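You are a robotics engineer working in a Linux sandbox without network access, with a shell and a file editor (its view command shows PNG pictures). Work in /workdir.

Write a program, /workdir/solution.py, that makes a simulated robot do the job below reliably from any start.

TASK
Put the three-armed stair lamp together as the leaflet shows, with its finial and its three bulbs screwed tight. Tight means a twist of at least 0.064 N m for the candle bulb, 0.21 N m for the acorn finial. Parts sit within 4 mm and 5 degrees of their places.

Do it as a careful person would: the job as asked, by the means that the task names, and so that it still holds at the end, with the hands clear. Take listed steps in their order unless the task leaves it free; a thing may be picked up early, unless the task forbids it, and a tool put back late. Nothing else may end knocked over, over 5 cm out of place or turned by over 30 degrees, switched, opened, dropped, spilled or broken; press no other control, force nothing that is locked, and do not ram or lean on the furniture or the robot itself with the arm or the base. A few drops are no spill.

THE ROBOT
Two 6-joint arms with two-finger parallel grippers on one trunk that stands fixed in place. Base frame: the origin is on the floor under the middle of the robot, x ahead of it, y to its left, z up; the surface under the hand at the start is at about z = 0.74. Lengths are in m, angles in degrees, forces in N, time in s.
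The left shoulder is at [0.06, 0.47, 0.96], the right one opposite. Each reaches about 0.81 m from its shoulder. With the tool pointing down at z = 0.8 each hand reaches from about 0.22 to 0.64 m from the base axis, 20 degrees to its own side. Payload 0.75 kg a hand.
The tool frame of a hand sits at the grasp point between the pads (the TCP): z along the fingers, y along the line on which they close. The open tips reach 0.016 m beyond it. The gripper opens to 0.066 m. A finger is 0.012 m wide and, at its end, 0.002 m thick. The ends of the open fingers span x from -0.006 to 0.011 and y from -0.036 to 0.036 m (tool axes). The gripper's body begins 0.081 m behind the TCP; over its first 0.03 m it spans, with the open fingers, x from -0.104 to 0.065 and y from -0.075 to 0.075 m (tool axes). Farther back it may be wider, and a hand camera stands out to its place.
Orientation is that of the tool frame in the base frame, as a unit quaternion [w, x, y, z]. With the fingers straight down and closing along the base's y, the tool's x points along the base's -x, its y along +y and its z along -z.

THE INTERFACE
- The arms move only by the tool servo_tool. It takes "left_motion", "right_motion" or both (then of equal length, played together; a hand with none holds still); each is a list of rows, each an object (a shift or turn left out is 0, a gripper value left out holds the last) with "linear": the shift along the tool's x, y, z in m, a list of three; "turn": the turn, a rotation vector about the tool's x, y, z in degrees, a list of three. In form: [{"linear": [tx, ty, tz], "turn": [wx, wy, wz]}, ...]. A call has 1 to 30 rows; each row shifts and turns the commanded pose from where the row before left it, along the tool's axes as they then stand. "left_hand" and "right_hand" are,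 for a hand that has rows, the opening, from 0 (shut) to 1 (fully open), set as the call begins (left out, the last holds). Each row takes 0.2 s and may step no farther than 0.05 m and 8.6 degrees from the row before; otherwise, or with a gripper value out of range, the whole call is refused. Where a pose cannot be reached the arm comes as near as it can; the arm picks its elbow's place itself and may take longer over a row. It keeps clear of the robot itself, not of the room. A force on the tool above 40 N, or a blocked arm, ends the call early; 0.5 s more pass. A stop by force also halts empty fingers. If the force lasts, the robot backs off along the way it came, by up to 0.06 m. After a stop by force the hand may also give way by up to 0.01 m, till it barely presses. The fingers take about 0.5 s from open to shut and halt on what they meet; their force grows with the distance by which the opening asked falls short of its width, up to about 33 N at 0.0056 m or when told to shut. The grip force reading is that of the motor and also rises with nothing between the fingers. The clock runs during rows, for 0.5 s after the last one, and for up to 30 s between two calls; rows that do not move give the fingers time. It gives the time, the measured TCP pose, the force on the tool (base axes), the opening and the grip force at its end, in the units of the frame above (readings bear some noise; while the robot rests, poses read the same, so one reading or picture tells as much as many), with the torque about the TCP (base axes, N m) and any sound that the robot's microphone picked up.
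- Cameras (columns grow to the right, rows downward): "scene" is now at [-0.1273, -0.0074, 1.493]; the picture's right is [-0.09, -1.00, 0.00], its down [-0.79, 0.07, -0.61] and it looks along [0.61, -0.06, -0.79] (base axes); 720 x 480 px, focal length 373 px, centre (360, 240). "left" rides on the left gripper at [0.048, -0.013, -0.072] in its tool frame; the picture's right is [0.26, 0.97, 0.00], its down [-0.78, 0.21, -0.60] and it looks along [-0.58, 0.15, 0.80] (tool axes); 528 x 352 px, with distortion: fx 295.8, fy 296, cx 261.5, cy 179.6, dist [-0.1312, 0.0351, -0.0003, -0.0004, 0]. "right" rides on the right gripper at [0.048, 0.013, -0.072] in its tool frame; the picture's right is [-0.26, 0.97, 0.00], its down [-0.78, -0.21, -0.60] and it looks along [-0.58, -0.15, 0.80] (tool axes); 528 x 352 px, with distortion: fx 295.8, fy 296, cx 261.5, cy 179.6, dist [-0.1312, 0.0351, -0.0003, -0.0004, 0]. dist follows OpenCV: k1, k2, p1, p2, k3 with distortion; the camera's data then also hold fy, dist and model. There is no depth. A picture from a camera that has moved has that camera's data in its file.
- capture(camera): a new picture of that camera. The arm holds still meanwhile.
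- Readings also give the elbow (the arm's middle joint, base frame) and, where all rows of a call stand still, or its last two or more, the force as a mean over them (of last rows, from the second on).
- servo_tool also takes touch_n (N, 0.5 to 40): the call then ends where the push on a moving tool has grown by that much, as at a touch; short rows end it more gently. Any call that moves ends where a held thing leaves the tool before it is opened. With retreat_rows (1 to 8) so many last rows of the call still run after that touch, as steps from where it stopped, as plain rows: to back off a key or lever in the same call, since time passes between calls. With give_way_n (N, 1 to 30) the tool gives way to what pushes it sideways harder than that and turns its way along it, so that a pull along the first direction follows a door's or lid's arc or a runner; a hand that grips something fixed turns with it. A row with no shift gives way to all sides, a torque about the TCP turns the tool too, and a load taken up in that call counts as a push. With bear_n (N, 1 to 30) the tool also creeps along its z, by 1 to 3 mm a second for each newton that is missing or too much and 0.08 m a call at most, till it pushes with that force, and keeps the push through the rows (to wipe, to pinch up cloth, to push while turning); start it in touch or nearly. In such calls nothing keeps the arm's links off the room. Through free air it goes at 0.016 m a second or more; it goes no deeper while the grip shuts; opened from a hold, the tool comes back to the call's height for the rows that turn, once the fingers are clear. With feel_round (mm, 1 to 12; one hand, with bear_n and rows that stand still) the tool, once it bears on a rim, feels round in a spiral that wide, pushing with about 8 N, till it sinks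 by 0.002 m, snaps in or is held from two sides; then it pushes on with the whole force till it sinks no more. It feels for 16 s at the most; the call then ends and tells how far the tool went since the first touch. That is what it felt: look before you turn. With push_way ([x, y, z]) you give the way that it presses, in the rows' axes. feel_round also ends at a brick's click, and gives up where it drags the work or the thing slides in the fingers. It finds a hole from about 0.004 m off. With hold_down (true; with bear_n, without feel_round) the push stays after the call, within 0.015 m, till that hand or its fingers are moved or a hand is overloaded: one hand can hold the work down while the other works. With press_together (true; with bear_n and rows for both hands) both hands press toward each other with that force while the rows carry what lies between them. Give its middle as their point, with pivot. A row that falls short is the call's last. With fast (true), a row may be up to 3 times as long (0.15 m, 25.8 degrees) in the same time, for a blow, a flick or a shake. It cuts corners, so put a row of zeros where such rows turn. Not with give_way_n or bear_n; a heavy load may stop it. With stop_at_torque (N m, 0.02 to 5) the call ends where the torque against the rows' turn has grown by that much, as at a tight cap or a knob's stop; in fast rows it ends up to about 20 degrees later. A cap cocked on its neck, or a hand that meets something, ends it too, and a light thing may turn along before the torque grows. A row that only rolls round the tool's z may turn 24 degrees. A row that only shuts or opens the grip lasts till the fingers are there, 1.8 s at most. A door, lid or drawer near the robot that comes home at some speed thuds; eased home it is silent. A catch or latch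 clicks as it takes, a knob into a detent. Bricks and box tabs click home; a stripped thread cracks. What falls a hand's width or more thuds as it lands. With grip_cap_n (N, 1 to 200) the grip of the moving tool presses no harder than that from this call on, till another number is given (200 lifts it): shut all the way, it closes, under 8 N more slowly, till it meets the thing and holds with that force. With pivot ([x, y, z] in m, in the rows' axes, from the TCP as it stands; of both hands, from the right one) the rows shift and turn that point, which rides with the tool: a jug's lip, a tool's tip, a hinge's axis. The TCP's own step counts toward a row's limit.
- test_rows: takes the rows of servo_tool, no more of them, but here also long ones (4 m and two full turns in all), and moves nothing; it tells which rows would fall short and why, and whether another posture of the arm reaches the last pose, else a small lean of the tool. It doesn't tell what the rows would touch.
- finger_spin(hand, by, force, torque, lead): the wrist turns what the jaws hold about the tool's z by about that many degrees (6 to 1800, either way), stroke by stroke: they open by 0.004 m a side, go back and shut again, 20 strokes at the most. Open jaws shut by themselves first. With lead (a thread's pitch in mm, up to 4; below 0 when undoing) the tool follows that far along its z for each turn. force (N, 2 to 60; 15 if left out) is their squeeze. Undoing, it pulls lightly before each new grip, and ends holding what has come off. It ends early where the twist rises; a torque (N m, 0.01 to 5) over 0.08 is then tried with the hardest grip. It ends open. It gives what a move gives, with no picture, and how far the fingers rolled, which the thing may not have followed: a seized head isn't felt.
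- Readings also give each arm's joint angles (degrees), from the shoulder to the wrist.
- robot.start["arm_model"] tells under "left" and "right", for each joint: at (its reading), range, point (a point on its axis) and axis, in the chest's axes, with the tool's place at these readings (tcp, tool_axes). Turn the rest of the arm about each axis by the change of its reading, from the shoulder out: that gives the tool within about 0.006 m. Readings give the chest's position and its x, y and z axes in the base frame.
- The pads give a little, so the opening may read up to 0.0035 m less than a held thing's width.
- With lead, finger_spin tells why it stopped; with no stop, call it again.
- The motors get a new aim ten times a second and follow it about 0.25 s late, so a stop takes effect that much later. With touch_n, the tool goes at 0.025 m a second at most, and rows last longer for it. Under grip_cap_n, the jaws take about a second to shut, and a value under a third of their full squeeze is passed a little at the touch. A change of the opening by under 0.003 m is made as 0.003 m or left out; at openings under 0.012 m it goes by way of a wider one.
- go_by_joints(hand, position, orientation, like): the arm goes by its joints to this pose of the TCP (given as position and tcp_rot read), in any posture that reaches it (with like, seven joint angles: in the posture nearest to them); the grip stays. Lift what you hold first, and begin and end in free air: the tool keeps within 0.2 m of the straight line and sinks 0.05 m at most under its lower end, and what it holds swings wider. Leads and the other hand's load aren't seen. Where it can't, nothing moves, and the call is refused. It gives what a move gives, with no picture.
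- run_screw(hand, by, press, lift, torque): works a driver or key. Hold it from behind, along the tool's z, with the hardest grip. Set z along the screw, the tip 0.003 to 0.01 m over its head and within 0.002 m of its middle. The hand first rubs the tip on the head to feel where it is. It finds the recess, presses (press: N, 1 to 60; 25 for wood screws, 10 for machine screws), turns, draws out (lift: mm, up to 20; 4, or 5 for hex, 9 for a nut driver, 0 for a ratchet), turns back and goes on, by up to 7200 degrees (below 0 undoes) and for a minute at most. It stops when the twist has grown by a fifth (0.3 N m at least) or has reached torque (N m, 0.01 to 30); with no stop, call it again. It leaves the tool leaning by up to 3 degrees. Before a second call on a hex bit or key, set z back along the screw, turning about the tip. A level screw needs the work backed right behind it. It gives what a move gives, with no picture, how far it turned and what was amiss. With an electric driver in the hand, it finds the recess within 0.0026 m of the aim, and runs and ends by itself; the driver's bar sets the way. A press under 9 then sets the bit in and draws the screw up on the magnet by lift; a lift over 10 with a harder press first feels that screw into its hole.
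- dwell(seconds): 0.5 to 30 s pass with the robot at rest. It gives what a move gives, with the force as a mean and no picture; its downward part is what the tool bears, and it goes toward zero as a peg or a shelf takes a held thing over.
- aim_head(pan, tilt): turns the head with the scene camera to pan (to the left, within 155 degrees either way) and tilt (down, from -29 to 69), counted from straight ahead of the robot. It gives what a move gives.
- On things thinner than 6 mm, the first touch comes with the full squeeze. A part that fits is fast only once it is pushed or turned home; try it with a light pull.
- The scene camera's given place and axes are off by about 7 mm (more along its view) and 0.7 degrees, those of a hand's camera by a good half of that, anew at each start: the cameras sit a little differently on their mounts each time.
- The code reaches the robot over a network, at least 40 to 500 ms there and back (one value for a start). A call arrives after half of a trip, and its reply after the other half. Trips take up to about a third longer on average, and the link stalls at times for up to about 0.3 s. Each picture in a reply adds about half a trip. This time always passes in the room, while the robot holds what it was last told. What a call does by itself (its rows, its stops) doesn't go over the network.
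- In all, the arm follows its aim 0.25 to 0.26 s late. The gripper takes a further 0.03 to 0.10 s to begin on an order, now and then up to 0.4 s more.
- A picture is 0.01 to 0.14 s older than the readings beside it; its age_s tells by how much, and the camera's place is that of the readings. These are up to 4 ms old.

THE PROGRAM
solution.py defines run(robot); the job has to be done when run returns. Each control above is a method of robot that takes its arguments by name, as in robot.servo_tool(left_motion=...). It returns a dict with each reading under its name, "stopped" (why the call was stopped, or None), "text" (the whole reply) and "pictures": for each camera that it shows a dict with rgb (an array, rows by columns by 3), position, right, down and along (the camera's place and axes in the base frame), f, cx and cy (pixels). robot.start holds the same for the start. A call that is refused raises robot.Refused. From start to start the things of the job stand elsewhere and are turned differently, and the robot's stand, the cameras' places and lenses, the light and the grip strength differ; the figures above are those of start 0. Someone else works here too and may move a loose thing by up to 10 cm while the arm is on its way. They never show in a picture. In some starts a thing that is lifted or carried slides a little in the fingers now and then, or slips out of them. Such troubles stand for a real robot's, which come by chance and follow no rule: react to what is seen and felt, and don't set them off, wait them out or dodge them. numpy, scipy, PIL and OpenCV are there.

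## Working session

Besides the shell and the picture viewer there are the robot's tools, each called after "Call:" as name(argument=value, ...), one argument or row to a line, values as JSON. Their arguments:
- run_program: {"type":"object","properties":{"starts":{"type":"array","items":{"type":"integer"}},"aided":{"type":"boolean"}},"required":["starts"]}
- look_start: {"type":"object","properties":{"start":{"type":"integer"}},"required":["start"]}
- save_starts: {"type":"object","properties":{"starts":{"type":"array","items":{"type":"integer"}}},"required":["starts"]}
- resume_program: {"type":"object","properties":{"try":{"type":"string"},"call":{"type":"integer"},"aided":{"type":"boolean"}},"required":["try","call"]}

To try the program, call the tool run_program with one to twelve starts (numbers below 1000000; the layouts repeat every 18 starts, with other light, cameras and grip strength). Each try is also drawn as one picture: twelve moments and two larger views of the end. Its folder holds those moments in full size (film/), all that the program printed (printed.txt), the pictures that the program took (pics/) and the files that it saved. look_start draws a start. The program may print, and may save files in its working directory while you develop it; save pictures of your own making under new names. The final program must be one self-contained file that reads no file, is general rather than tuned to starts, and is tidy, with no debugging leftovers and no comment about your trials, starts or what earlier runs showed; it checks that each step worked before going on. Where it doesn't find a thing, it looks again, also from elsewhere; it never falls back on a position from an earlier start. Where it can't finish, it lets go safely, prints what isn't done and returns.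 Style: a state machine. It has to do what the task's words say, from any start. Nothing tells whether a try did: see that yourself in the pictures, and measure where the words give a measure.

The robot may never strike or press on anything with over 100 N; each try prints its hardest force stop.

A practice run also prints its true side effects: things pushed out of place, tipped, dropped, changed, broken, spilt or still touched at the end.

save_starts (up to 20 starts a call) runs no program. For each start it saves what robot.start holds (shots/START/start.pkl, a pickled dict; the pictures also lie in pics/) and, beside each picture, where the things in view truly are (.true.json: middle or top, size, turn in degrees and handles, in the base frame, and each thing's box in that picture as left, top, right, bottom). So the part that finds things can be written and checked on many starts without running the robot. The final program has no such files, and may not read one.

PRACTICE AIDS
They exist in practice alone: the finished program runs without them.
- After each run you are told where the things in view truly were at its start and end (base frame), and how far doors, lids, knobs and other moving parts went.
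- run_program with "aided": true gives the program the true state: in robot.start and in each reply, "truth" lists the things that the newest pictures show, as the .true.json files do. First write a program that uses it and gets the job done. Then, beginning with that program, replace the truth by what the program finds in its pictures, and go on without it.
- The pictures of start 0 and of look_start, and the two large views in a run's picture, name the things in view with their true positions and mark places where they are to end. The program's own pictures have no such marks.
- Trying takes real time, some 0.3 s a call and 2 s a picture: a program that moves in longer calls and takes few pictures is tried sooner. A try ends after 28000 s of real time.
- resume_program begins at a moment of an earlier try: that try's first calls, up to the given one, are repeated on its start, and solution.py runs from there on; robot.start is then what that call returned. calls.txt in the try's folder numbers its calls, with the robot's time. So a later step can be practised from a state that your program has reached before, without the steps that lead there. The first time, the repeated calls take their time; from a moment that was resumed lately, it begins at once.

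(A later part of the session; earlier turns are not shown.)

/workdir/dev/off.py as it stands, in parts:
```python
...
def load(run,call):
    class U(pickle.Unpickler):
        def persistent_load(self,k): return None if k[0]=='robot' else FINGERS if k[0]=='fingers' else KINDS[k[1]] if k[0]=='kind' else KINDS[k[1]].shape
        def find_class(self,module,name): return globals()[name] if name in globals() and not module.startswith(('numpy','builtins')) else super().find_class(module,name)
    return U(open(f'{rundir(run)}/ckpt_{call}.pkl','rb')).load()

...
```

```bash
cd /workdir && python3 - <<'E'
import json,glob,numpy as np
for n in range(18):
    f=[g for g in glob.glob(f'shots/{n}/**/*scene*.true.json',recursive=True)][0]
    t=json.load(open(f)); t=t if isinstance(t,list) else t.get('things',t)
    h=[x for x in t if x['name']=='arm holder']
    print(n,'H',[(int(x['centre'][0]*1e3),int(x['centre'][1]*1e3),int(x['yaw'])) for x in h],'F',[(int(x['centre'][0]*1e3),int(x['centre'][1]*1e3),int(x['yaw']+90)%120) for x in t if x['name']=='lamp foot'],[(int(x['centre'][0]*1e3),int(x['centre'][1]*1e3),int(x['centre'][2]*1e3),int(x['yaw']),x['tilt']) for x in t if x['name']=='lamp arm' and not (x['centre'][2]>.783 and x['tilt']<6)])
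E
```

```text
0 H [(489, 286, -89)] F [(487, 46, 15)] [(449, 460, 771, -177, 0), (606, 316, 771, 85, 0)]
1 H [(462, 297, -89)] F [(422, 10, 7)] [(490, 486, 771, -86, 0), (608, 325, 771, -104, 0), (342, 342, 771, -9, 0)]
2 H [(486, 285, -84)] F [(500, 68, 30)] [(497, 438, 771, -147, 0), (506, 298, 779, -13, 0), (321, 212, 771, -109, 0)]
3 H [(494, 308, -93)] F [(478, -56, 35)] [(534, 471, 771, 132, 0)]
4 H [(470, 416, -94)] F [(502, 116, 114)] [(532, 587, 771, -83, 0), (523, 428, 779, -98, 0), (390, 543, 771, 48, 0)]
5 H [(489, 350, -90)] F [(506, 113, 28)] [(343, 500, 771, -71, 0), (493, 500, 771, 180, 0), (359, 277, 771, 90, 0)]
6 H [(506, 295, -88)] F [(492, -5, 111)] [(416, 457, 759, -101, 57), (585, 418, 771, 168, 0)]
7 H [(538, 396, -91)] F [(515, 154, 81)] [(630, 538, 771, -162, 0), (412, 298, 771, 23, 0), (473, 570, 771, -31, 0)]
8 H [(451, 432, -96)] F [(435, 135, 109)] [(537, 522, 763, -33, 67)]
9 H [(465, 340, -106)] F [(498, 66, 110)] [(444, 505, 771, 42, 0)]
10 H [(511, 338, -90)] F [(510, 2, 105)] [(613, 447, 771, 81, 0), (548, 281, 779, -3, 0), (379, 460, 771, -2, 0)]
11 H [(501, 318, -91)] F [(413, 89, 58)] [(495, 467, 763, -72, 47)]
12 H [(431, 369, -96)] F [(413, 80, 85)] [(428, 544, 771, -140, 0), (538, 481, 771, -85, 0)]
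13 H [(503, 386, -83)] F [(487, 113, 111)] [(561, 499, 779, -92, 0), (352, 285, 771, -129, 0), (521, 279, 779, 4, 1)]
14 H [(509, 291, -93)] F [(476, -4, 6)] [(522, 422, 771, 166, 0), (519, 201, 765, 133, 64)]
15 H [(444, 342, -90)] F [(446, 74, 94)] [(316, 454, 771, -10, 0), (453, 170, 759, 174, 90)]
16 H [(489, 300, -90)] F [(470, 19, 86)] [(487, 461, 771, 104, 0), (533, 263, 779, 64, 0), (363, 443, 771, 21, 0)]
17 H [(477, 268, -91)] F [(381, -95, 0)] [(493, 416, 771, -13, 0), (490, 43, 771, -171, 0)]
```

```bash
cd /workdir && wc -l src/* && ls exp dev runs 2>/dev/null
```

```text
   163 src/a_math.py
    63 src/b_arm.py
   237 src/c_solid.py
   170 src/d_parts.py
   305 src/e_view.py
   157 src/f_belief.py
   246 src/g_hand.py
   333 src/h_world.py
   104 src/i_find.py
   276 src/j_plan.py
   411 src/k_carry.py
   272 src/l_job.py
  2737 total
dev:
G.json
aid.py
base0.py
bot0.py
boxfit.py
brief.py
c1.py
c2.py
c3.pkl
c3.py
c4.py
c5.py
c6.py
cal.py
cams.pkl
cams_004_start0.pkl
cams_005_start0.pkl
cams_005_start18.pkl
col0.py
det0.py
det1.py
det2.py
e1.py
e2.py
e3.py
geo.py
k1.py
kin.py
lf.py
lg.py
mock.py
mont.py
off.py
ov.py
rec.py
resume.sh
sub.py
tq.py
x1a.py
x1b.py
x1c.py
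x1d.py

exp:
aided.py
main.py
x1.py
x2.py
x3.py
x4.py
x5.py
x6.py
x7.py
x8.py

runs:
002_start6
003_start0
004_start0
005_start0
005_start18
006_start0
006_start5
007_start0
008_start0
009_start1
010_start1
011_start1
011_start19
012_start18
012_start20
012_start21
012_start24
012_start25
012_start26
012_start28
012_start29
012_start32
012_start33
013_start26
013_start29
013_start30
014_start19
014_start26
014_start30
014_start33
015_start22
015_start31
015_start34
015_start36
016_start36
016_start38
016_start39
016_start41
017_start36
017_start38
017_start39
017_start41
018_start42
018_start43
018_start45
018_start46
018_start47
018_start54
019_start54
020_start54
021_start39
021_start42
021_start45
021_start47
```

```bash
cd /workdir && cat src/j_plan.py
```

```text
# ---------------------------------------------------------------- choosing grasps and places

STANDOFF = 50 * MM
BLOCK_CORNER = np.array([-96, 7.8, -50.7]) * MM
CORNER_FIRST = np.array([-9, -9, 0]) * DEG
HALF_IN = 12 * MM


class Place:
    """Where a thing is, or is to be: a pose on a parent, which it enters from above by depth.

    The fit is close over the last stretch, named gate; peg is the point of the thing that must find the way in.
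    """

    def __init__(self, local, parent=None, depth=0.0, gate=None, peg=(0, 0, 0), cost=0.0):
        self.local, self.parent, self.depth, self.peg, self.cost = local, parent, depth, np.array(peg, float), cost
        self.gate = depth if gate is None else gate
        self.mouth = self.peg + self.gate * UP
        self.clear_height = max(depth, 15 * MM) + 25 * MM

    @property
    def T(self):
        return self.local if self.parent is None else self.parent.T @ self.local

    @property
    def in_lamp(self):
        return self.parent is not None and self.parent.kind.is_part

    def error(self, thing):
        """How far the peg of a thing is from where it should be."""
        return apply(inv(self.T) @ thing.T, self.peg) - self.peg


def holder_places(holder):
    if holder.kind.name == 'bulb holder':
        return [Place(T @ shift(z=6.5 * MM), holder, 13.5 * MM) for T in BULB_HOLES]
    return [Place(T @ shift(0, 90.5 * MM, 75 * MM) @ rz(np.pi / 2) @ ry(2.8 * DEG), holder, 6 * MM, peg=BLOCK_CORNER)
            for T in ARM_POCKETS]


def lamp_places(name, parent):
    """The places in the lamp for a kind of part, on the foot or on an arm."""
    if name == 'arm':
        return [Place(T @ shift(ARM_SPAN * MM, 0, SOCKET_TOP * MM), parent, 20.8 * MM, peg=BLOCK_CORNER) for T in SLOTS]
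    if name == 'bulb':
        return [Place(shift(z=-14 * MM), parent, 14 * MM)]
    if name == 'shade':
        return [Place(shift(z=-29 * MM), parent, 89 * MM, 7.7 * MM)]
    height = HUB_TOP + {'cover': 0, 'column': 28, 'finial': 88}[name]
    return [Place(shift(z=height * MM), parent, (ROD_TOP - height) * MM)]


def free_places(world, thing):
    """The places for a thing, in the lamp and in its holder, that no other has taken."""
    name = thing.kind.name
    places = [place for holder in world.all(name + ' holder') if holder.known for place in holder_places(holder)]
    if name in ('bulb', 'shade'):
        places += [place for arm in world.all('arm') if arm.in_lamp for place in lamp_places(name, arm)]
    elif name in ('arm', 'cover', 'column', 'finial'):
        places += [place for foot in world.all('foot') if foot.known for place in lamp_places(name, foot)]
    others = [other for other in world.all(name) if other.known and other is not thing]
    return [place for place in places if all(gap(place.T, other.T)[0] > 25 * MM for other in others)]


def find_seat(world, thing):
    """Notes the place, if any, in which a thing is seen to stand, and lets it ride with that."""
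    thing.seat = None
    for place in free_places(world, thing):
        off, peg = inv(place.T) @ thing.T, place.error(thing)
        if norm(peg[:2]) < 12 * MM and -8 * MM < peg[2] < place.depth + 8 * MM and lean(off) < 25 * DEG:
            if thing.kind.is_round or abs(heading(off[:3, 0])) < 20 * DEG:
                thing.seat = place
    thing.pass_to(thing.seat.parent if thing.seat else None)


def opening_for(width):
    return np.minimum(FULL_OPENING, width + 22 * MM)


def strain(q):
    """How awkward postures are for fine work: stretched out, with a straight wrist, or twisted."""
    stretched, straight = np.maximum(55 * DEG - q[..., 2], 0), np.maximum(28 * DEG - np.abs(q[..., 4]), 0)
    cost = (stretched / (14 * DEG)) ** 2 + (straight / (8 * DEG)) ** 2 + 4 * (q[..., 4] < 0)
    cost += (q[..., 3] / (90 * DEG)) ** 2 + 0.3 * (q[..., 5] / np.pi) ** 2
    return np.where(within_limits(q) & (np.abs(q[..., 4]) > 12 * DEG), cost, np.inf)


def upright_frame(thing, T):
    """The pose of a round thing spun so that its y axis is level; that of another thing as it is."""
    if not thing.kind.is_round or abs(T[2, 2]) > 0.9:
        return T
    return T @ rz(np.arctan2(-T[2, 1], -T[2, 0]))


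def on_block(grasps):
    """Whether these poses of the tool, in the frame of a lamp arm, hold it by its block."""
    return grasps[..., 0, 3] < -60 * MM


def blindness(hand, tools, point):
    """For each pose of the tool, a cost that grows as a point nears the border of the hand's pictures."""
    seen = apply(inv(tools @ hand.camera.local), point[None])[:, 0]
    outward = (np.abs(seen[:, :2]) / np.maximum(seen[:, 2:], 1 * MM) / (0.95, 0.62)).max(1)
    return 6 * np.clip((outward - 0.55) / 0.4, 0, 1.5) ** 2


class Access:
    """The cost, for one hand, of each grasp of a thing at a place, with the posture that it takes.

    The grasps are the tool's poses in the thing's frame: those of its kind unless others are given, with their width.
    """

    def __init__(self, world, hand, thing, place, obstacles, grasps=None, width=None):
        held = grasps is not None
        if not held:
            grasps, width = thing.kind.grasps, thing.kind.width
        self.hand, self.place, self.frame = hand, place, upright_frame(thing, place.T)
        self.tools, width = self.frame @ grasps, np.broadcast_to(width, len(grasps))
        last, extra = self.tools.copy(), 0
        if place.gate:
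            extra = blindness(hand, shift(z=place.gate + 8 * MM) @ self.tools, apply(place.T, place.mouth))
        if place.peg.any():
            extra += np.where(on_block(grasps), 0, 3 * (1 + grasps[:, 1, 1]) + 14)
            last[on_block(grasps), 2, 3] += HALF_IN + 3 * MM
        stages = [(last, opening_for(width)), (shift(z=place.clear_height) @ self.tools, width),
                  (last @ shift(z=-STANDOFF), opening_for(width))]
        if place.peg.any():
            tipped = turned(self.frame, self.frame[:3, :3] @ CORNER_FIRST, apply(self.frame, place.peg))
            stages.append((moved(tipped, (place.depth - 2 * MM) * UP) @ grasps, width))
        q = hand.postures(np.stack([poses for poses, _ in stages]))
        cost = np.where(np.abs(q - q[0]).max((0, 3)) < 45 * DEG, strain(q).max(0), np.inf)
        branch, rows = np.argmin(cost, 1), np.arange(len(grasps))
        q, self.cost = q[:, rows, branch], cost[rows, branch]
        self.q = q[0]
        slant = np.arccos(np.clip(-self.tools[:, 2, 2], -1, 1))
        self.cost += np.where(slant < 80 * DEG, (slant / (55 * DEG)) ** 2 + extra, np.inf)
        for stage, (_, openings) in enumerate(stages):
            for opening in np.unique(openings):
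                live = np.flatnonzero(np.isfinite(self.cost) & (openings == opening))
                if not len(live):
                    continue
                room = world.clearance(hand, q[stage, live], opening, obstacles, 12 * MM, others=False)
                self.cost[live] += np.where(room > 1 * MM, ((12 * MM - room) / (8 * MM)) ** 2, np.inf)
                if stage == 0 and not held:
                    balls = gripper_balls(opening)
                    room = world.gaps(apply(grasps[live], balls[:, :3]), balls[:, 3], [(thing.shape, np.eye(4))], 5 * MM)
                    self.cost[live[room < 2 * MM]] = np.inf
        self.cost += world.rng.uniform(0, min(thing.troubles, 3), len(grasps))
        self.best = int(np.argmin(self.cost))
        self.open = np.isfinite(self.cost[self.best])


class Move:
    """One hand's way to take a thing from one place to another."""

    def __init__(self, kind, source, target):
        self.hand, self.source, self.target = source.hand, source, target
        putting = np.repeat(target.cost.reshape(-1, YAWS).min(1), YAWS) if kind.is_round else target.cost
        self.grasp = int(np.argmin(source.cost + putting))
        self.cost = source.cost[self.grasp] + putting[self.grasp]


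def free_spots(world, radius, obstacles, wishes):
    """For each wished place, a nearby one on the table with room for a thing of this radius and a hand."""
    grid = np.mgrid[0.24:0.68:0.015, -0.62:0.62:0.015].reshape(2, -1).T
    grid = grid[world.on_table(grid) > radius + 20 * MM]
    column = np.stack([np.c_[grid, np.full(len(grid), TABLE_Z + z)] for z in (0.01, 0.04, 0.08, 0.14)], 1)
    room = world.gaps(column, radius + np.array([0, 0, 0.01, 0.03]), obstacles, 45 * MM)
    spots = []
    for wish in wishes:
        cost = np.linalg.norm(grid - wish, axis=1) - 3 * room + np.where(room < 12 * MM, np.inf, 0)
        if len(cost) and np.isfinite(cost.min()):
            spot = grid[np.argmin(cost)]
            spots += [spot] if all(norm(spot - other) > 0.04 for other in spots) else []
    return spots


def stopovers(world, thing, obstacles, rests=None):
    """Places where a thing can be put down and taken anew, in one of its stable rests unless others are given."""
    kind, places = thing.kind, []
    wishes = [(0.3, 0), (0.45, 0)] + [(x, side * y) for side in (1, -1)
                                      for x, y in ((0.3, 0.2), (0.48, 0.16), (0.32, 0.38), (0.5, 0.4))]
    for spot in free_spots(world, thing.shape.radius, obstacles, wishes):
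        for rest in rests or kind.stable_rests():
            lying = lean(rest) > 1 * DEG
            places += [Place(shift(*spot, TABLE_Z) @ rz(yaw) @ rest, cost=2.0 * lying + 6 * norm(spot - (0.38, 0)))
                       for yaw in ([0] if kind.is_round and not lying else np.arange(8) * np.pi / 4)]
    for place in free_places(world, thing) if kind.name == 'bulb' else ():
        rest = [(shape, T) for shape, T in obstacles if shape is not place.parent.shape]
        if not place.in_lamp and world.load_clearance(thing, place.T[None], rest)[0] > 3 * MM:
            place.cost = 1.0
            places.append(place)
    return places


def first_move(world, thing, goals, keep_free=()):
    """The cost of the cheapest chain of moves that brings a thing to one of the goals, and its first move."""
    regrasp = 7.0
    obstacles = world.obstacles(but=[thing])

    def accesses(place):
        return [Access(world, hand, thing, place, obstacles) for hand in world.hands]

    def cheapest(sources, ends):
        """From the accesses of one place to any of (accesses, cost of the rest)."""
        options = [(Move(thing.kind, source, target), rest) for targets, rest in ends
                   for source, target in zip(sources, targets) if source.open and target.open]
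        return min(((move.cost + rest, move) for move, rest in options), key=lambda o: o[0], default=(np.inf, None))

    here = accesses(thing.place)
    if not any(access.open for access in here):
        return np.inf, None
    ends = [(accesses(goal), goal.cost) for goal in goals]
    cost, move = cheapest(here, ends)
    if cost > regrasp + 1 + min(goal.cost for goal in goals):
        stops = [accesses(place) for place in stopovers(world, thing, obstacles + list(keep_free))]
        reach = ends
        for _ in range(2):
            reach = [(stop, regrasp + stop[0].place.cost + cheapest(stop, reach)[0]) for stop in stops]
            reach = ends + sorted((end for end in reach if np.isfinite(end[1])), key=lambda end: end[1])[:40]
            cost, move = cheapest(here, reach)
            if cost < 2 * regrasp + 2:
                break
    return cost, move


# ---------------------------------------------------------------- choosing where the lamp stands

FOOT_RADIUS, LAMP_RADIUS = 70 * MM, 136 * MM


class Site:
    """The best spot for the foot: one where every screwed part can be reached from straight above."""

    def __init__(self, world):
        foot = world.all('foot')[0]
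        here, upright = foot.T[:2, 3], rz(heading(foot.T[:3, 0]))
        spots = np.vstack([here, np.mgrid[0.32:0.56:0.01, -0.24:0.245:0.01].reshape(2, -1).T])
        way = np.linalg.norm(spots - here, axis=1)
        cost = 8 * way + 4 * (way > 0) + np.where(world.on_table(spots) > FOOT_RADIUS + 10 * MM, 0, np.inf)
        sockets = [apply(upright @ T, (ARM_SPAN * MM, 0, 0.18)) for T in SLOTS]
        for point in sockets + [0.235 * UP]:
            tools = np.tile(TOOL_DOWN, (len(spots), 1, 1))
            tools[:, :3, 3] = np.c_[spots, np.full(len(spots), TABLE_Z)] + point
            elbows = np.nan_to_num([hand.postures(tools)[:, 0, 2] for hand in world.hands])
            cost += np.where(elbows.max(0) > 30 * DEG, (np.maximum(55 * DEG - elbows.max(0), 0) / (14 * DEG)) ** 2, 99)
        arms = np.mean([arm.middle for arm in world.all('arm')], 0)
        hand = min(world.hands, key=lambda hand: norm(arms - shoulder(hand.side)))
        for T in SLOTS:
            by_block = upright @ T @ shift(ARM_SPAN * MM, 0, SOCKET_TOP * MM + 0.04) @ world.kinds['arm'].grasps[-2]
            tools = np.array([moved(by_block, (*spot, TABLE_Z)) for spot in spots])
            elbows = np.nan_to_num(hand.postures(tools)[:, 0, 2])
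            cost += np.where(elbows > 28 * DEG, (np.maximum(50 * DEG - elbows, 0) / (10 * DEG)) ** 2, 20)
        for hand in world.hands:
            farthest = np.max([np.linalg.norm(spots + s[:2] - shoulder(hand.side)[:2], axis=1) for s in sockets], 0)
            cost += 25 * np.clip(farthest - 0.64, 0, 0.12)
        track = here + np.linspace(0, 1, 12)[:, None, None] * (spots - here)
        blocking = {}
        for thing in world.known(but=[foot]):
            outline = apply(thing.T, thing.shape.skin[:150])[:, :2]
            apart = np.linalg.norm(track[..., None, :] - outline, axis=3).min(2)
            passing = (apart[1:].min(0) < np.minimum(FOOT_RADIUS + 12 * MM, apart[0] - 1 * MM)) & (way > 0)
            if thing.kind.is_part:
                blocking[thing] = passing | (apart[-1] < LAMP_RADIUS + (35 if thing.kind.name == 'shade' else 15) * MM)
                cost += 2.5 * blocking[thing]
            else:
                room = apart[-1] - (LAMP_RADIUS if thing.kind.name == 'leaflet' else FOOT_RADIUS + 10 * MM)
                cost += 99 * (passing | (room < 0)) + 30 * np.maximum(0.09 - room, 0)
        best = np.argmin(cost)
        self.cost, self.reached = cost[best], best == 0
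        self.place = Place(shift(*spots[best], TABLE_Z) @ upright)
        self.in_the_way = [thing for thing, blocks in blocking.items() if blocks[best]]
        self.keep_free = [(world.lamp_room, self.place.T)] + [(foot.shape, shift(*spot, TABLE_Z))
                                                               for spot in track[:, best]]
```

```bash
cd /workdir && cat src/k_carry.py
```

```text
# ---------------------------------------------------------------- handling one thing

class Grasp:
    """One hand's hold on one thing, from the approach to the release."""

    def __init__(self, world, thing, source, row):
        self.world, self.thing, self.kind, self.hand = world, thing, thing.kind, source.hand
        self.source, self.q = source.place, source.q[row]
        self.relation = inv(thing.T) @ source.tools[row]
        self.width, self.point = thing.kind.width[row], thing.kind.points[row]
        self.opening, self.held, self.rescues, self.over = opening_for(self.width), 0.0, 0, True
        say('take', self.kind.name, world.things.index(thing), self.hand.name, 'pitch', self.kind.pitch[row] / DEG, 'yaw', self.kind.yaw[row] / DEG, 'cost', source.cost[row], self.q / DEG)

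    def tool(self, back=0.0):
        return self.thing.T @ self.relation @ shift(z=-back)

    def see(self, *more):
        return self.world.look(self.hand, [*more, self.thing]).outcome.get(self.thing)

    def approach(self):
        world, hand = self.world, self.hand
        world.park(world.other(hand))
        hand.set_opening(self.opening)
        world.travel(hand, hand.posture_near(self.tool(STANDOFF), self.q))
        for back, pace in ((26 * MM, 20 * MM), (0, 6 * MM)):
            if not self.see():
                self.thing.checked = False
                raise Trouble(f'the {self.kind.name} is not where it was')
            self.over = False
            hand.glide(self.tool(back), pace)
        hand.settle(self.tool(), within=1 * MM, tries=3)
        say('settled', untwist(inv(self.tool()) @ hand.T) / ([DEG] * 3 + [MM] * 3))

    def shut(self):
        self.hand.set_opening(0, self.kind.squeeze)
        say('grip', self.hand.opening / MM, self.width / MM)
        if not -5.5 * MM < self.hand.opening - self.width < 2 * MM:
            self.thing.checked = False
            raise Trouble(f'the fingers did not close on the {self.kind.name} as they should')

    def close(self):
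        """Takes hold of the thing, which the fingers bring into their middle, and a block square to their pads."""
        hand, thing = self.hand, self.thing
        thing.pass_to(hand)
        try:
            self.shut()
        except Trouble:
            thing.pass_to(self.source.parent)
            raise
        hand.load, self.held = thing, hand.opening
        thing.grip, thing.seat, thing.done, thing.turns = self.point, None, False, 0
        point, across = apply(thing.T, self.point), hand.T[:3, 1]
        frame = pose(hand.T[:3, :3], point)
        thing.loosen((2, 0.7, 2), (0.3, 2, 0.3), frame)
        square = turned(thing.T, swing(-thing.T[:3, 1], across), point) if thing.held_firmly else thing.T
        centred = moved(square, -apply(inv(hand.T), point)[1] * across)
        thing.pull(centred, 0.03 if thing.held_firmly else 1e3, (1e3, 0.2, 1e3), frame, hand)

    def watch(self, pivot, *more):
        """Measures the thing in the hand, where it may have turned by about this many degrees."""
        thing = self.thing
        if thing.held_firmly:
            thing.loosen(0, 0.1 * pivot * UP, thing.level_frame)
        else:
            frame = pose(self.hand.T[:3, :3], apply(thing.T, self.point))
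            thing.loosen(pivot * np.array([0.3, 1, 0.3]), 0.1 * pivot, frame)
        if not any(self.see(*more) for _ in range(2)):
            raise Trouble(f'the {self.kind.name} does not show in the fingers as it should')

    def lift(self):
        self.hand.glide(moved(self.hand.T, self.source.clear_height * UP), 8 * MM, free=False)
        self.hand.learn_sag()
        self.watch(1)
        say('in hand', untwist(self.relation @ self.thing.local) / ([DEG] * 3 + [MM] * 3), 'sag', self.hand.sag / DEG)

    def drag(self, place):
        """Slides the thing over the table to a place; the growing lag of the arm supplies the force."""
        hand, thing = self.hand, self.thing
        sag, height = hand.sag, hand.T[2, 3]
        for _ in range(16):
            way = (place.T[:3, 3] - thing.T[:3, 3]) * (1, 1, 0)
            say('drag', way / MM, heading(thing.T[:3, 0]) / DEG, force(hand))
            if norm(way) < 6 * MM:
                break
            goal = moved(hand.T, unit(way) * min(norm(way), 35 * MM) + (height + 1 * MM - hand.T[2, 3]) * UP)
            hand.glide(goal, 5 * MM, free=False)
            hand.learn_sag()
            thing.loosen(2, 1, shift(*hand.T[:3, 3]))
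            self.see()
        hand.sag = sag

    def holds(self):
        return self.hand.opening > self.held - 4 * MM

    def rise(self):
        """Takes the held thing straight up until it is clear of all else."""
        hand, thing = self.hand, self.thing
        for _ in range(6):
            if self.world.load_clearance(thing, thing.T[None], self.world.obstacles(but=[thing]))[0] > 15 * MM:
                break
            hand.glide(moved(hand.T, 20 * MM * UP), 5 * MM, free=False)
        hand.learn_sag()

    def give_up(self, parent=None):
        """From now on the thing does not go with the hand."""
        thing = self.thing
        thing.pass_to(parent)
        self.hand.load = thing.grip = None
        thing.checked = False
        thing.loosen(1.5, 1.5, thing.level_frame)
        if thing.kind.name == 'foot':
            level = shift(*thing.T[:2, 3], TABLE_Z) @ rz(heading(thing.T[:3, 0]))
            thing.pull(level, (0.1, 0.1, 1e3), (1e3, 1e3, 0.1), shift(*thing.T[:3, 3]))

    def withdraw(self):
        """Opens the fingers and backs away along them."""
        self.hand.set_opening(self.opening)
        self.over = True
        self.hand.glide(self.hand.T @ shift(z=-STANDOFF), 10 * MM)

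    def release(self, parent=None):
        thing = self.thing
        self.hand.relax()
        self.give_up(parent)
        self.withdraw()
        thing.checked = bool(self.see())
        find_seat(self.world, thing)
        say('released', thing.checked, thing.seat and (inv(thing.seat.T) @ thing.T)[:3, 3] / MM, lean(thing.T) / DEG, truth_near(thing))

    def abandon(self):
        """Lowers the thing until it meets what is below it, and lets go."""
        hand, thing = self.hand, self.thing
        for _ in range(30):
            room = self.world.load_clearance(thing, thing.T[None], self.world.obstacles(but=[thing]))[0]
            if room < 1.5 * MM or not self.holds():
                break
            hand.glide(moved(hand.frames(hand.rest)[-1], -room * UP), 5 * MM, free=False)
        self.release()


class Fastening(Grasp):
    """Work on a part that stands in its seat, with the easiest of the grasps for which a price is given."""

    def __init__(self, world, thing, height, price):
        self.seat, self.height = thing.seat, height
        place = Place(self.seat.local @ shift(z=height), self.seat.parent)
        options = [Access(world, hand, thing, place, world.obstacles(but=[thing])) for hand in world.hands]
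        access = min(options, key=lambda option: (option.cost + price(option)).min())
        cost = access.cost + price(access)
        if not np.isfinite(cost.min()):
            raise Trouble(f'no hand reaches the {thing.kind.name} in its seat')
        super().__init__(world, thing, access, np.argmin(cost))
        self.facing = access.tools[np.argmin(cost)]


class Pushing(Fastening):
    """The shut fingertips on the block of a lamp arm that stands part way in its pocket."""

    TIP, BLOCK_TOP = np.array([7, 0, 16]) * MM, np.array([-89, 0, -29.9]) * MM
    DROOP = shift(1.4 * MM, 0, -1.6 * MM) @ ry(2 * DEG)

    def __init__(self, world, thing):
        super().__init__(world, thing, HALF_IN + 3 * MM, lambda _: np.where(on_block(thing.kind.grasps), 0, np.inf))
        self.opening, self.height = 0.0, max(self.seat.error(thing)[2], HALF_IN) + 6 * MM

    def top(self, height):
        return apply(self.seat.T, self.BLOCK_TOP + height * UP)

    def tool(self, back=0.0):
        return pose(self.facing[:3, :3], self.top(self.height)) @ shift(*-self.TIP) @ shift(z=-back)

    def fasten(self):
        for goal in (self.height - 12 * MM, -4 * MM, -10 * MM):
            self.hand.slide_to(self.TIP, self.top(goal), 2.5 * MM, False)
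        rest = (apply(self.hand.T, self.TIP) - self.top(0))[2]
        say('pushed', (apply(self.hand.T, self.TIP) - self.top(0)) / MM, force(self.hand), truth_near(self.thing))
        self.hand.slide_to(self.TIP, self.top(25 * MM), 8 * MM, False)
        self.thing.checked = False
        if not -4 * MM < rest < 4.5 * MM:
            self.thing.loosen(2, (2, 2, 6), self.thing.level_frame)
            raise Trouble('the arm does not go home in its pocket')
        self.thing.take_seat(self.DROOP)
        self.withdraw()


class Screwing(Fastening):
    """A hold from straight above on a part that stands on its thread."""

    DEPTH, SWING, WRIST_FRICTION = 6 * MM, 143 * DEG, 0.07

    def __init__(self, world, thing):
        def price(access):
            wound = np.nan_to_num(access.q[:, 5] - self.SWING) / (60 * DEG)
            return np.where(thing.kind.pitch == 0, wound ** 2, np.inf)

        super().__init__(world, thing, self.thread_left(thing), price)

    @staticmethod
    def thread_left(thing):
        return max(thing.kind.thread - thing.turns * thing.kind.lead * MM, 0)

    def tool(self, back=0.0):
        grip = apply(self.seat.T, (self.thread_left(self.thing) + self.point[2]) * UP)
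        return shift(*grip + (self.DEPTH + back) * UP) @ rz(heading(self.facing[:3, 1]) - np.pi / 2) @ TOOL_DOWN

    def twist(self):
        """The torque with which the part withstands a little more turning; the slipping pads set a limit to it."""
        self.hand.relax()
        readings = []
        for _ in range(4):
            self.hand.roll(6 * DEG)
            readings.append(self.hand.twist)
        say('twists', np.array(readings))
        return np.mean(readings[1:]) - self.WRIST_FRICTION

    def stroke(self, way):
        """Sets the open hand anew and turns the part in (1) or out (-1); gives the twist that it ended with."""
        hand, thing, kind = self.hand, self.thing, self.kind
        hand.roll(hand.aim[5] - way * self.SWING)
        self.facing = hand.T
        self.see(self.seat.parent)
        hand.settle(self.tool(), within=1 * MM, tries=3)
        say('start', (inv(self.tool()) @ hand.T)[:3, 3] / MM, self.seat.error(thing) / MM, hand.q / DEG)
        self.shut()
        start, turns, twist = hand.q[5], way * self.SWING / np.pi, 0.0
        try:
            hand.roll(turns * 2 * np.pi, (turns * kind.lead + 0.7) * MM, stop_at_torque=max(kind.torque, 0.1))
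        except Trouble as stop:
            say('stop', stop, (start - hand.q[5]) / DEG)
            twist = self.twist()
        thing.turns = max(thing.turns + (start - hand.q[5]) / (2 * np.pi), 0)
        say('stroke', thing.turns, hand.twist, force(hand), truth_near(thing))
        hand.set_opening(self.opening)
        thing.take_seat(shift(z=self.thread_left(thing)))
        return twist

    def is_down(self):
        """Whether the part has had its turns, or else is seen to be at the end of its thread."""
        if self.thread_left(self.thing) < 0.2 * self.kind.thread:
            return True
        self.thing.loosen(0, 4 * UP, self.thing.T)
        return self.see(self.seat.parent) and self.seat.error(self.thing)[2] < 1.5 * MM

    def fasten(self):
        """Turns until the part is down and tight; where it binds on the way, it is turned back a stroke."""
        for _ in range(20):
            if self.thing.spins_idly:
                break
            if self.stroke(1) > 1.15 * self.kind.torque:
                if self.is_down():
                    self.thing.turns = self.kind.thread / (self.kind.lead * MM)
                    self.thing.take_seat()
                    return self.withdraw()
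                self.stroke(-1)
        raise Trouble(f'the {self.kind.name} does not take its thread')


class Setting:
    """Brings a held thing to the best of some places and sets it in. Heights count from where it is to end."""

    def __init__(self, grasp, places):
        self.grasp, self.world, self.hand, self.thing = grasp, grasp.world, grasp.hand, grasp.thing
        held = inv(self.thing.local)[None]
        if self.thing.kind.is_round:
            held = rz(np.arange(YAWS) * 2 * np.pi / YAWS + np.pi / 2 - heading(held[0, :3, 1])) @ held
        obstacles = self.world.obstacles(but=[self.thing])
        options = [Access(self.world, self.hand, self.thing, place, obstacles, held, grasp.width) for place in places]
        access = min(options, key=lambda a: a.cost[a.best] + a.place.cost, default=None)
        if access is None or not access.open:
            raise Trouble(f'the {self.thing.kind.name} cannot be set down as it is held')
        self.place, self.q, self.tilt = access.place, access.q[access.best], np.zeros(3)
        self.end = self.thing.kind.thread * self.place.in_lamp
        self.spin = (inv(self.place.T) @ access.tools[access.best] @ self.thing.local)[:3, :3]
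        say('put', self.thing.kind.name, 'on', self.place.parent and self.place.parent.kind.name, self.place.T[:3, 3] / MM, 'cost', access.cost[access.best], self.q / DEG)

    @property
    def peg(self):
        return apply(self.thing.local, self.place.peg)

    def spot(self, height, aside=(0, 0)):
        return apply(self.place.T, self.place.peg + (*aside, 0)) + height * UP

    def tool(self, height, aside=(0, 0)):
        R = self.place.T[:3, :3] @ exp(self.tilt) @ self.spin
        return pose(R, self.spot(height, aside)) @ shift(*-self.place.peg) @ inv(self.thing.local)

    @property
    def off(self):
        """How far the peg lies beside its way in."""
        d = apply(self.thing.T, self.place.peg) - self.spot(0)
        return (self.place.T[:3, :3].T @ (d - d[2] * UP))[:2]

    @property
    def height(self):
        return (apply(self.thing.T, self.place.peg) - self.spot(0))[2]

    def watch(self, pivot):
        self.grasp.watch(pivot, *filter(None, [self.place.parent]))
        self.say('seen')

    def arrive(self):
        self.world.travel(self.hand, self.hand.posture_near(self.tool(self.place.clear_height), self.q))
        self.watch(1)
        if self.place.parent and self.place.parent.misses:
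            raise Trouble(f'the {self.place.parent.kind.name} is not where it was')

    def hover(self, height, aside=(0, 0), within=0.8 * MM):
        """Comes down in short steps, each of which also mends the sideways error."""
        hand = self.hand
        q = hand.posture_near(self.tool(height - 6 * MM, aside), hand.q)
        if not within_limits(q) or self.world.clearance(hand, q[None], hand.opening,
                                                        self.world.obstacles(but=[self.thing]))[0] < 0:
            raise Trouble(f'no room to set the {self.thing.kind.name} in as it is held')
        if self.place.depth > height + 10 * MM:
            hand.settle(self.tool(self.place.depth + 8 * MM), self.peg, 2 * MM, 3)
            hand.slide_to(self.peg, self.spot(height + 10 * MM), 8 * MM)
        hand.settle(self.tool(height + 10 * MM, aside), self.peg, 3 * MM, 3)
        self.watch(0.5)
        hand.settle(self.tool(height + 8 * MM, aside), self.peg, 4 * MM, 2)
        for _ in range(7):
            if self.height < height + 1 * MM and norm(self.off - aside) < within:
                break
            hand.slide_to(self.peg, self.spot(max(height, self.height - 3 * MM), aside), free=False)
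            if hand.effort > 1.8:
                break
            hand.learn_sag()
        self.say('hover')

    def press(self, height, aside=(0, 0)):
        self.hand.slide_to(self.peg, self.spot(height, aside), 2.5 * MM, False)
        self.say('pressed')

    def wiggle(self, start, end, radius, rock=0.0):
        """Circles while it presses from one height to another, and rocks by so many degrees."""
        poses = []
        for k in range(1, 25):
            size, angle = min(1, k / 3, (24 - k) / 6), k * np.pi / 4
            self.tilt = size * rock * DEG * np.array([0.4 * np.cos(0.75 * angle), np.sin(0.75 * angle), 0])
            aside = size * radius * np.array([np.cos(angle), np.sin(angle)])
            poses.append(self.tool(start + (end - start) * min(1, k / 18), aside))
        self.hand.follow(poses, False)
        self.say('wiggled')

    def straighten(self):
        """Rights a block whose corner is in the pocket, pressing it into that corner."""
        keys, poses = np.array([(-5, 2.4, 1), (-7, 1.5, 0.25), (-10, 0, 0)]), []
        for height, aside, tilt in [*np.linspace(keys[0], keys[1], 7)[1:], *np.linspace(keys[1], keys[2], 5)[1:]]:
            self.tilt = tilt * CORNER_FIRST
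            poses.append(self.tool(self.place.depth + height * MM, (-aside * MM, aside * MM)))
        self.hand.follow(poses, False)

    def enter_corner_first(self):
        """A square block finds its pocket tilted: one corner dips in and is drawn into the pocket's corner."""
        depth, inside = self.place.depth, np.array([3, -3]) * MM
        self.tilt = CORNER_FIRST
        self.hover(depth + 3 * MM, inside, 1.5 * MM)
        self.press(depth - 4.5 * MM, inside)
        self.press(depth - 5 * MM, -0.8 * inside)
        self.watch(3)
        if self.height > depth + 0.5 * MM or norm(self.off) > 4.5 * MM:
            return False
        self.straighten()
        self.watch(3)
        return self.height < depth - 3.5 * MM and norm(self.off) < 3.5 * MM

    def enter_straight(self):
        gate = self.place.gate
        inside = gate - min(3 * MM, (gate - self.end) / 2)
        self.hover(gate + 2 * MM)
        self.press(gate - 5 * MM)
        self.watch(2)
        if self.height > inside:
            self.wiggle(self.height - 2 * MM, self.height - 3 * MM, 2 * MM)
            self.watch(2)
        return self.height < inside

    def enter(self):
        if self.place.depth == 0:
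            self.hover(5 * MM, within=3 * MM)
            return
        for _ in range(4):
            if self.enter_corner_first() if self.place.peg.any() else self.enter_straight():
                return
            self.hand.glide(moved(self.hand.T, 15 * MM * UP), 5 * MM, free=False)
            self.hand.learn_sag()
            self.watch(2)
        raise Trouble(f'the {self.thing.kind.name} does not find its way in')

    def lower(self):
        """Presses on lightly until the thing is down or goes no farther; a block only until it is half in."""
        if self.place.peg.any():
            self.press(HALF_IN - 3 * MM)
            self.wiggle(self.height - 2 * MM, HALF_IN - 4 * MM, 1 * MM, 1.5)
            return self.watch(3)
        stuck = 0
        for _ in range(20):
            before = self.height
            step = 7 if before < 16 * MM or before > self.place.gate - 18 * MM else 14
            goal = max(before - step * MM, self.end - 3 * MM)
            self.press(goal)
            if self.height < self.end + 1 * MM:
                break
            if self.height > max(goal + 3 * MM, self.end + 2.5 * MM) and self.place.depth:
                self.wiggle(self.height - 1 * MM, self.height - 4 * MM, (2 + 0.5 * stuck) * MM)
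                self.watch(1)
            stuck = stuck + 1 if self.height > before - 1 * MM else 0
            if stuck >= (1 if self.height < 2.5 * MM or self.thing.kind.torque else 3):
                break
        self.watch(1)
```

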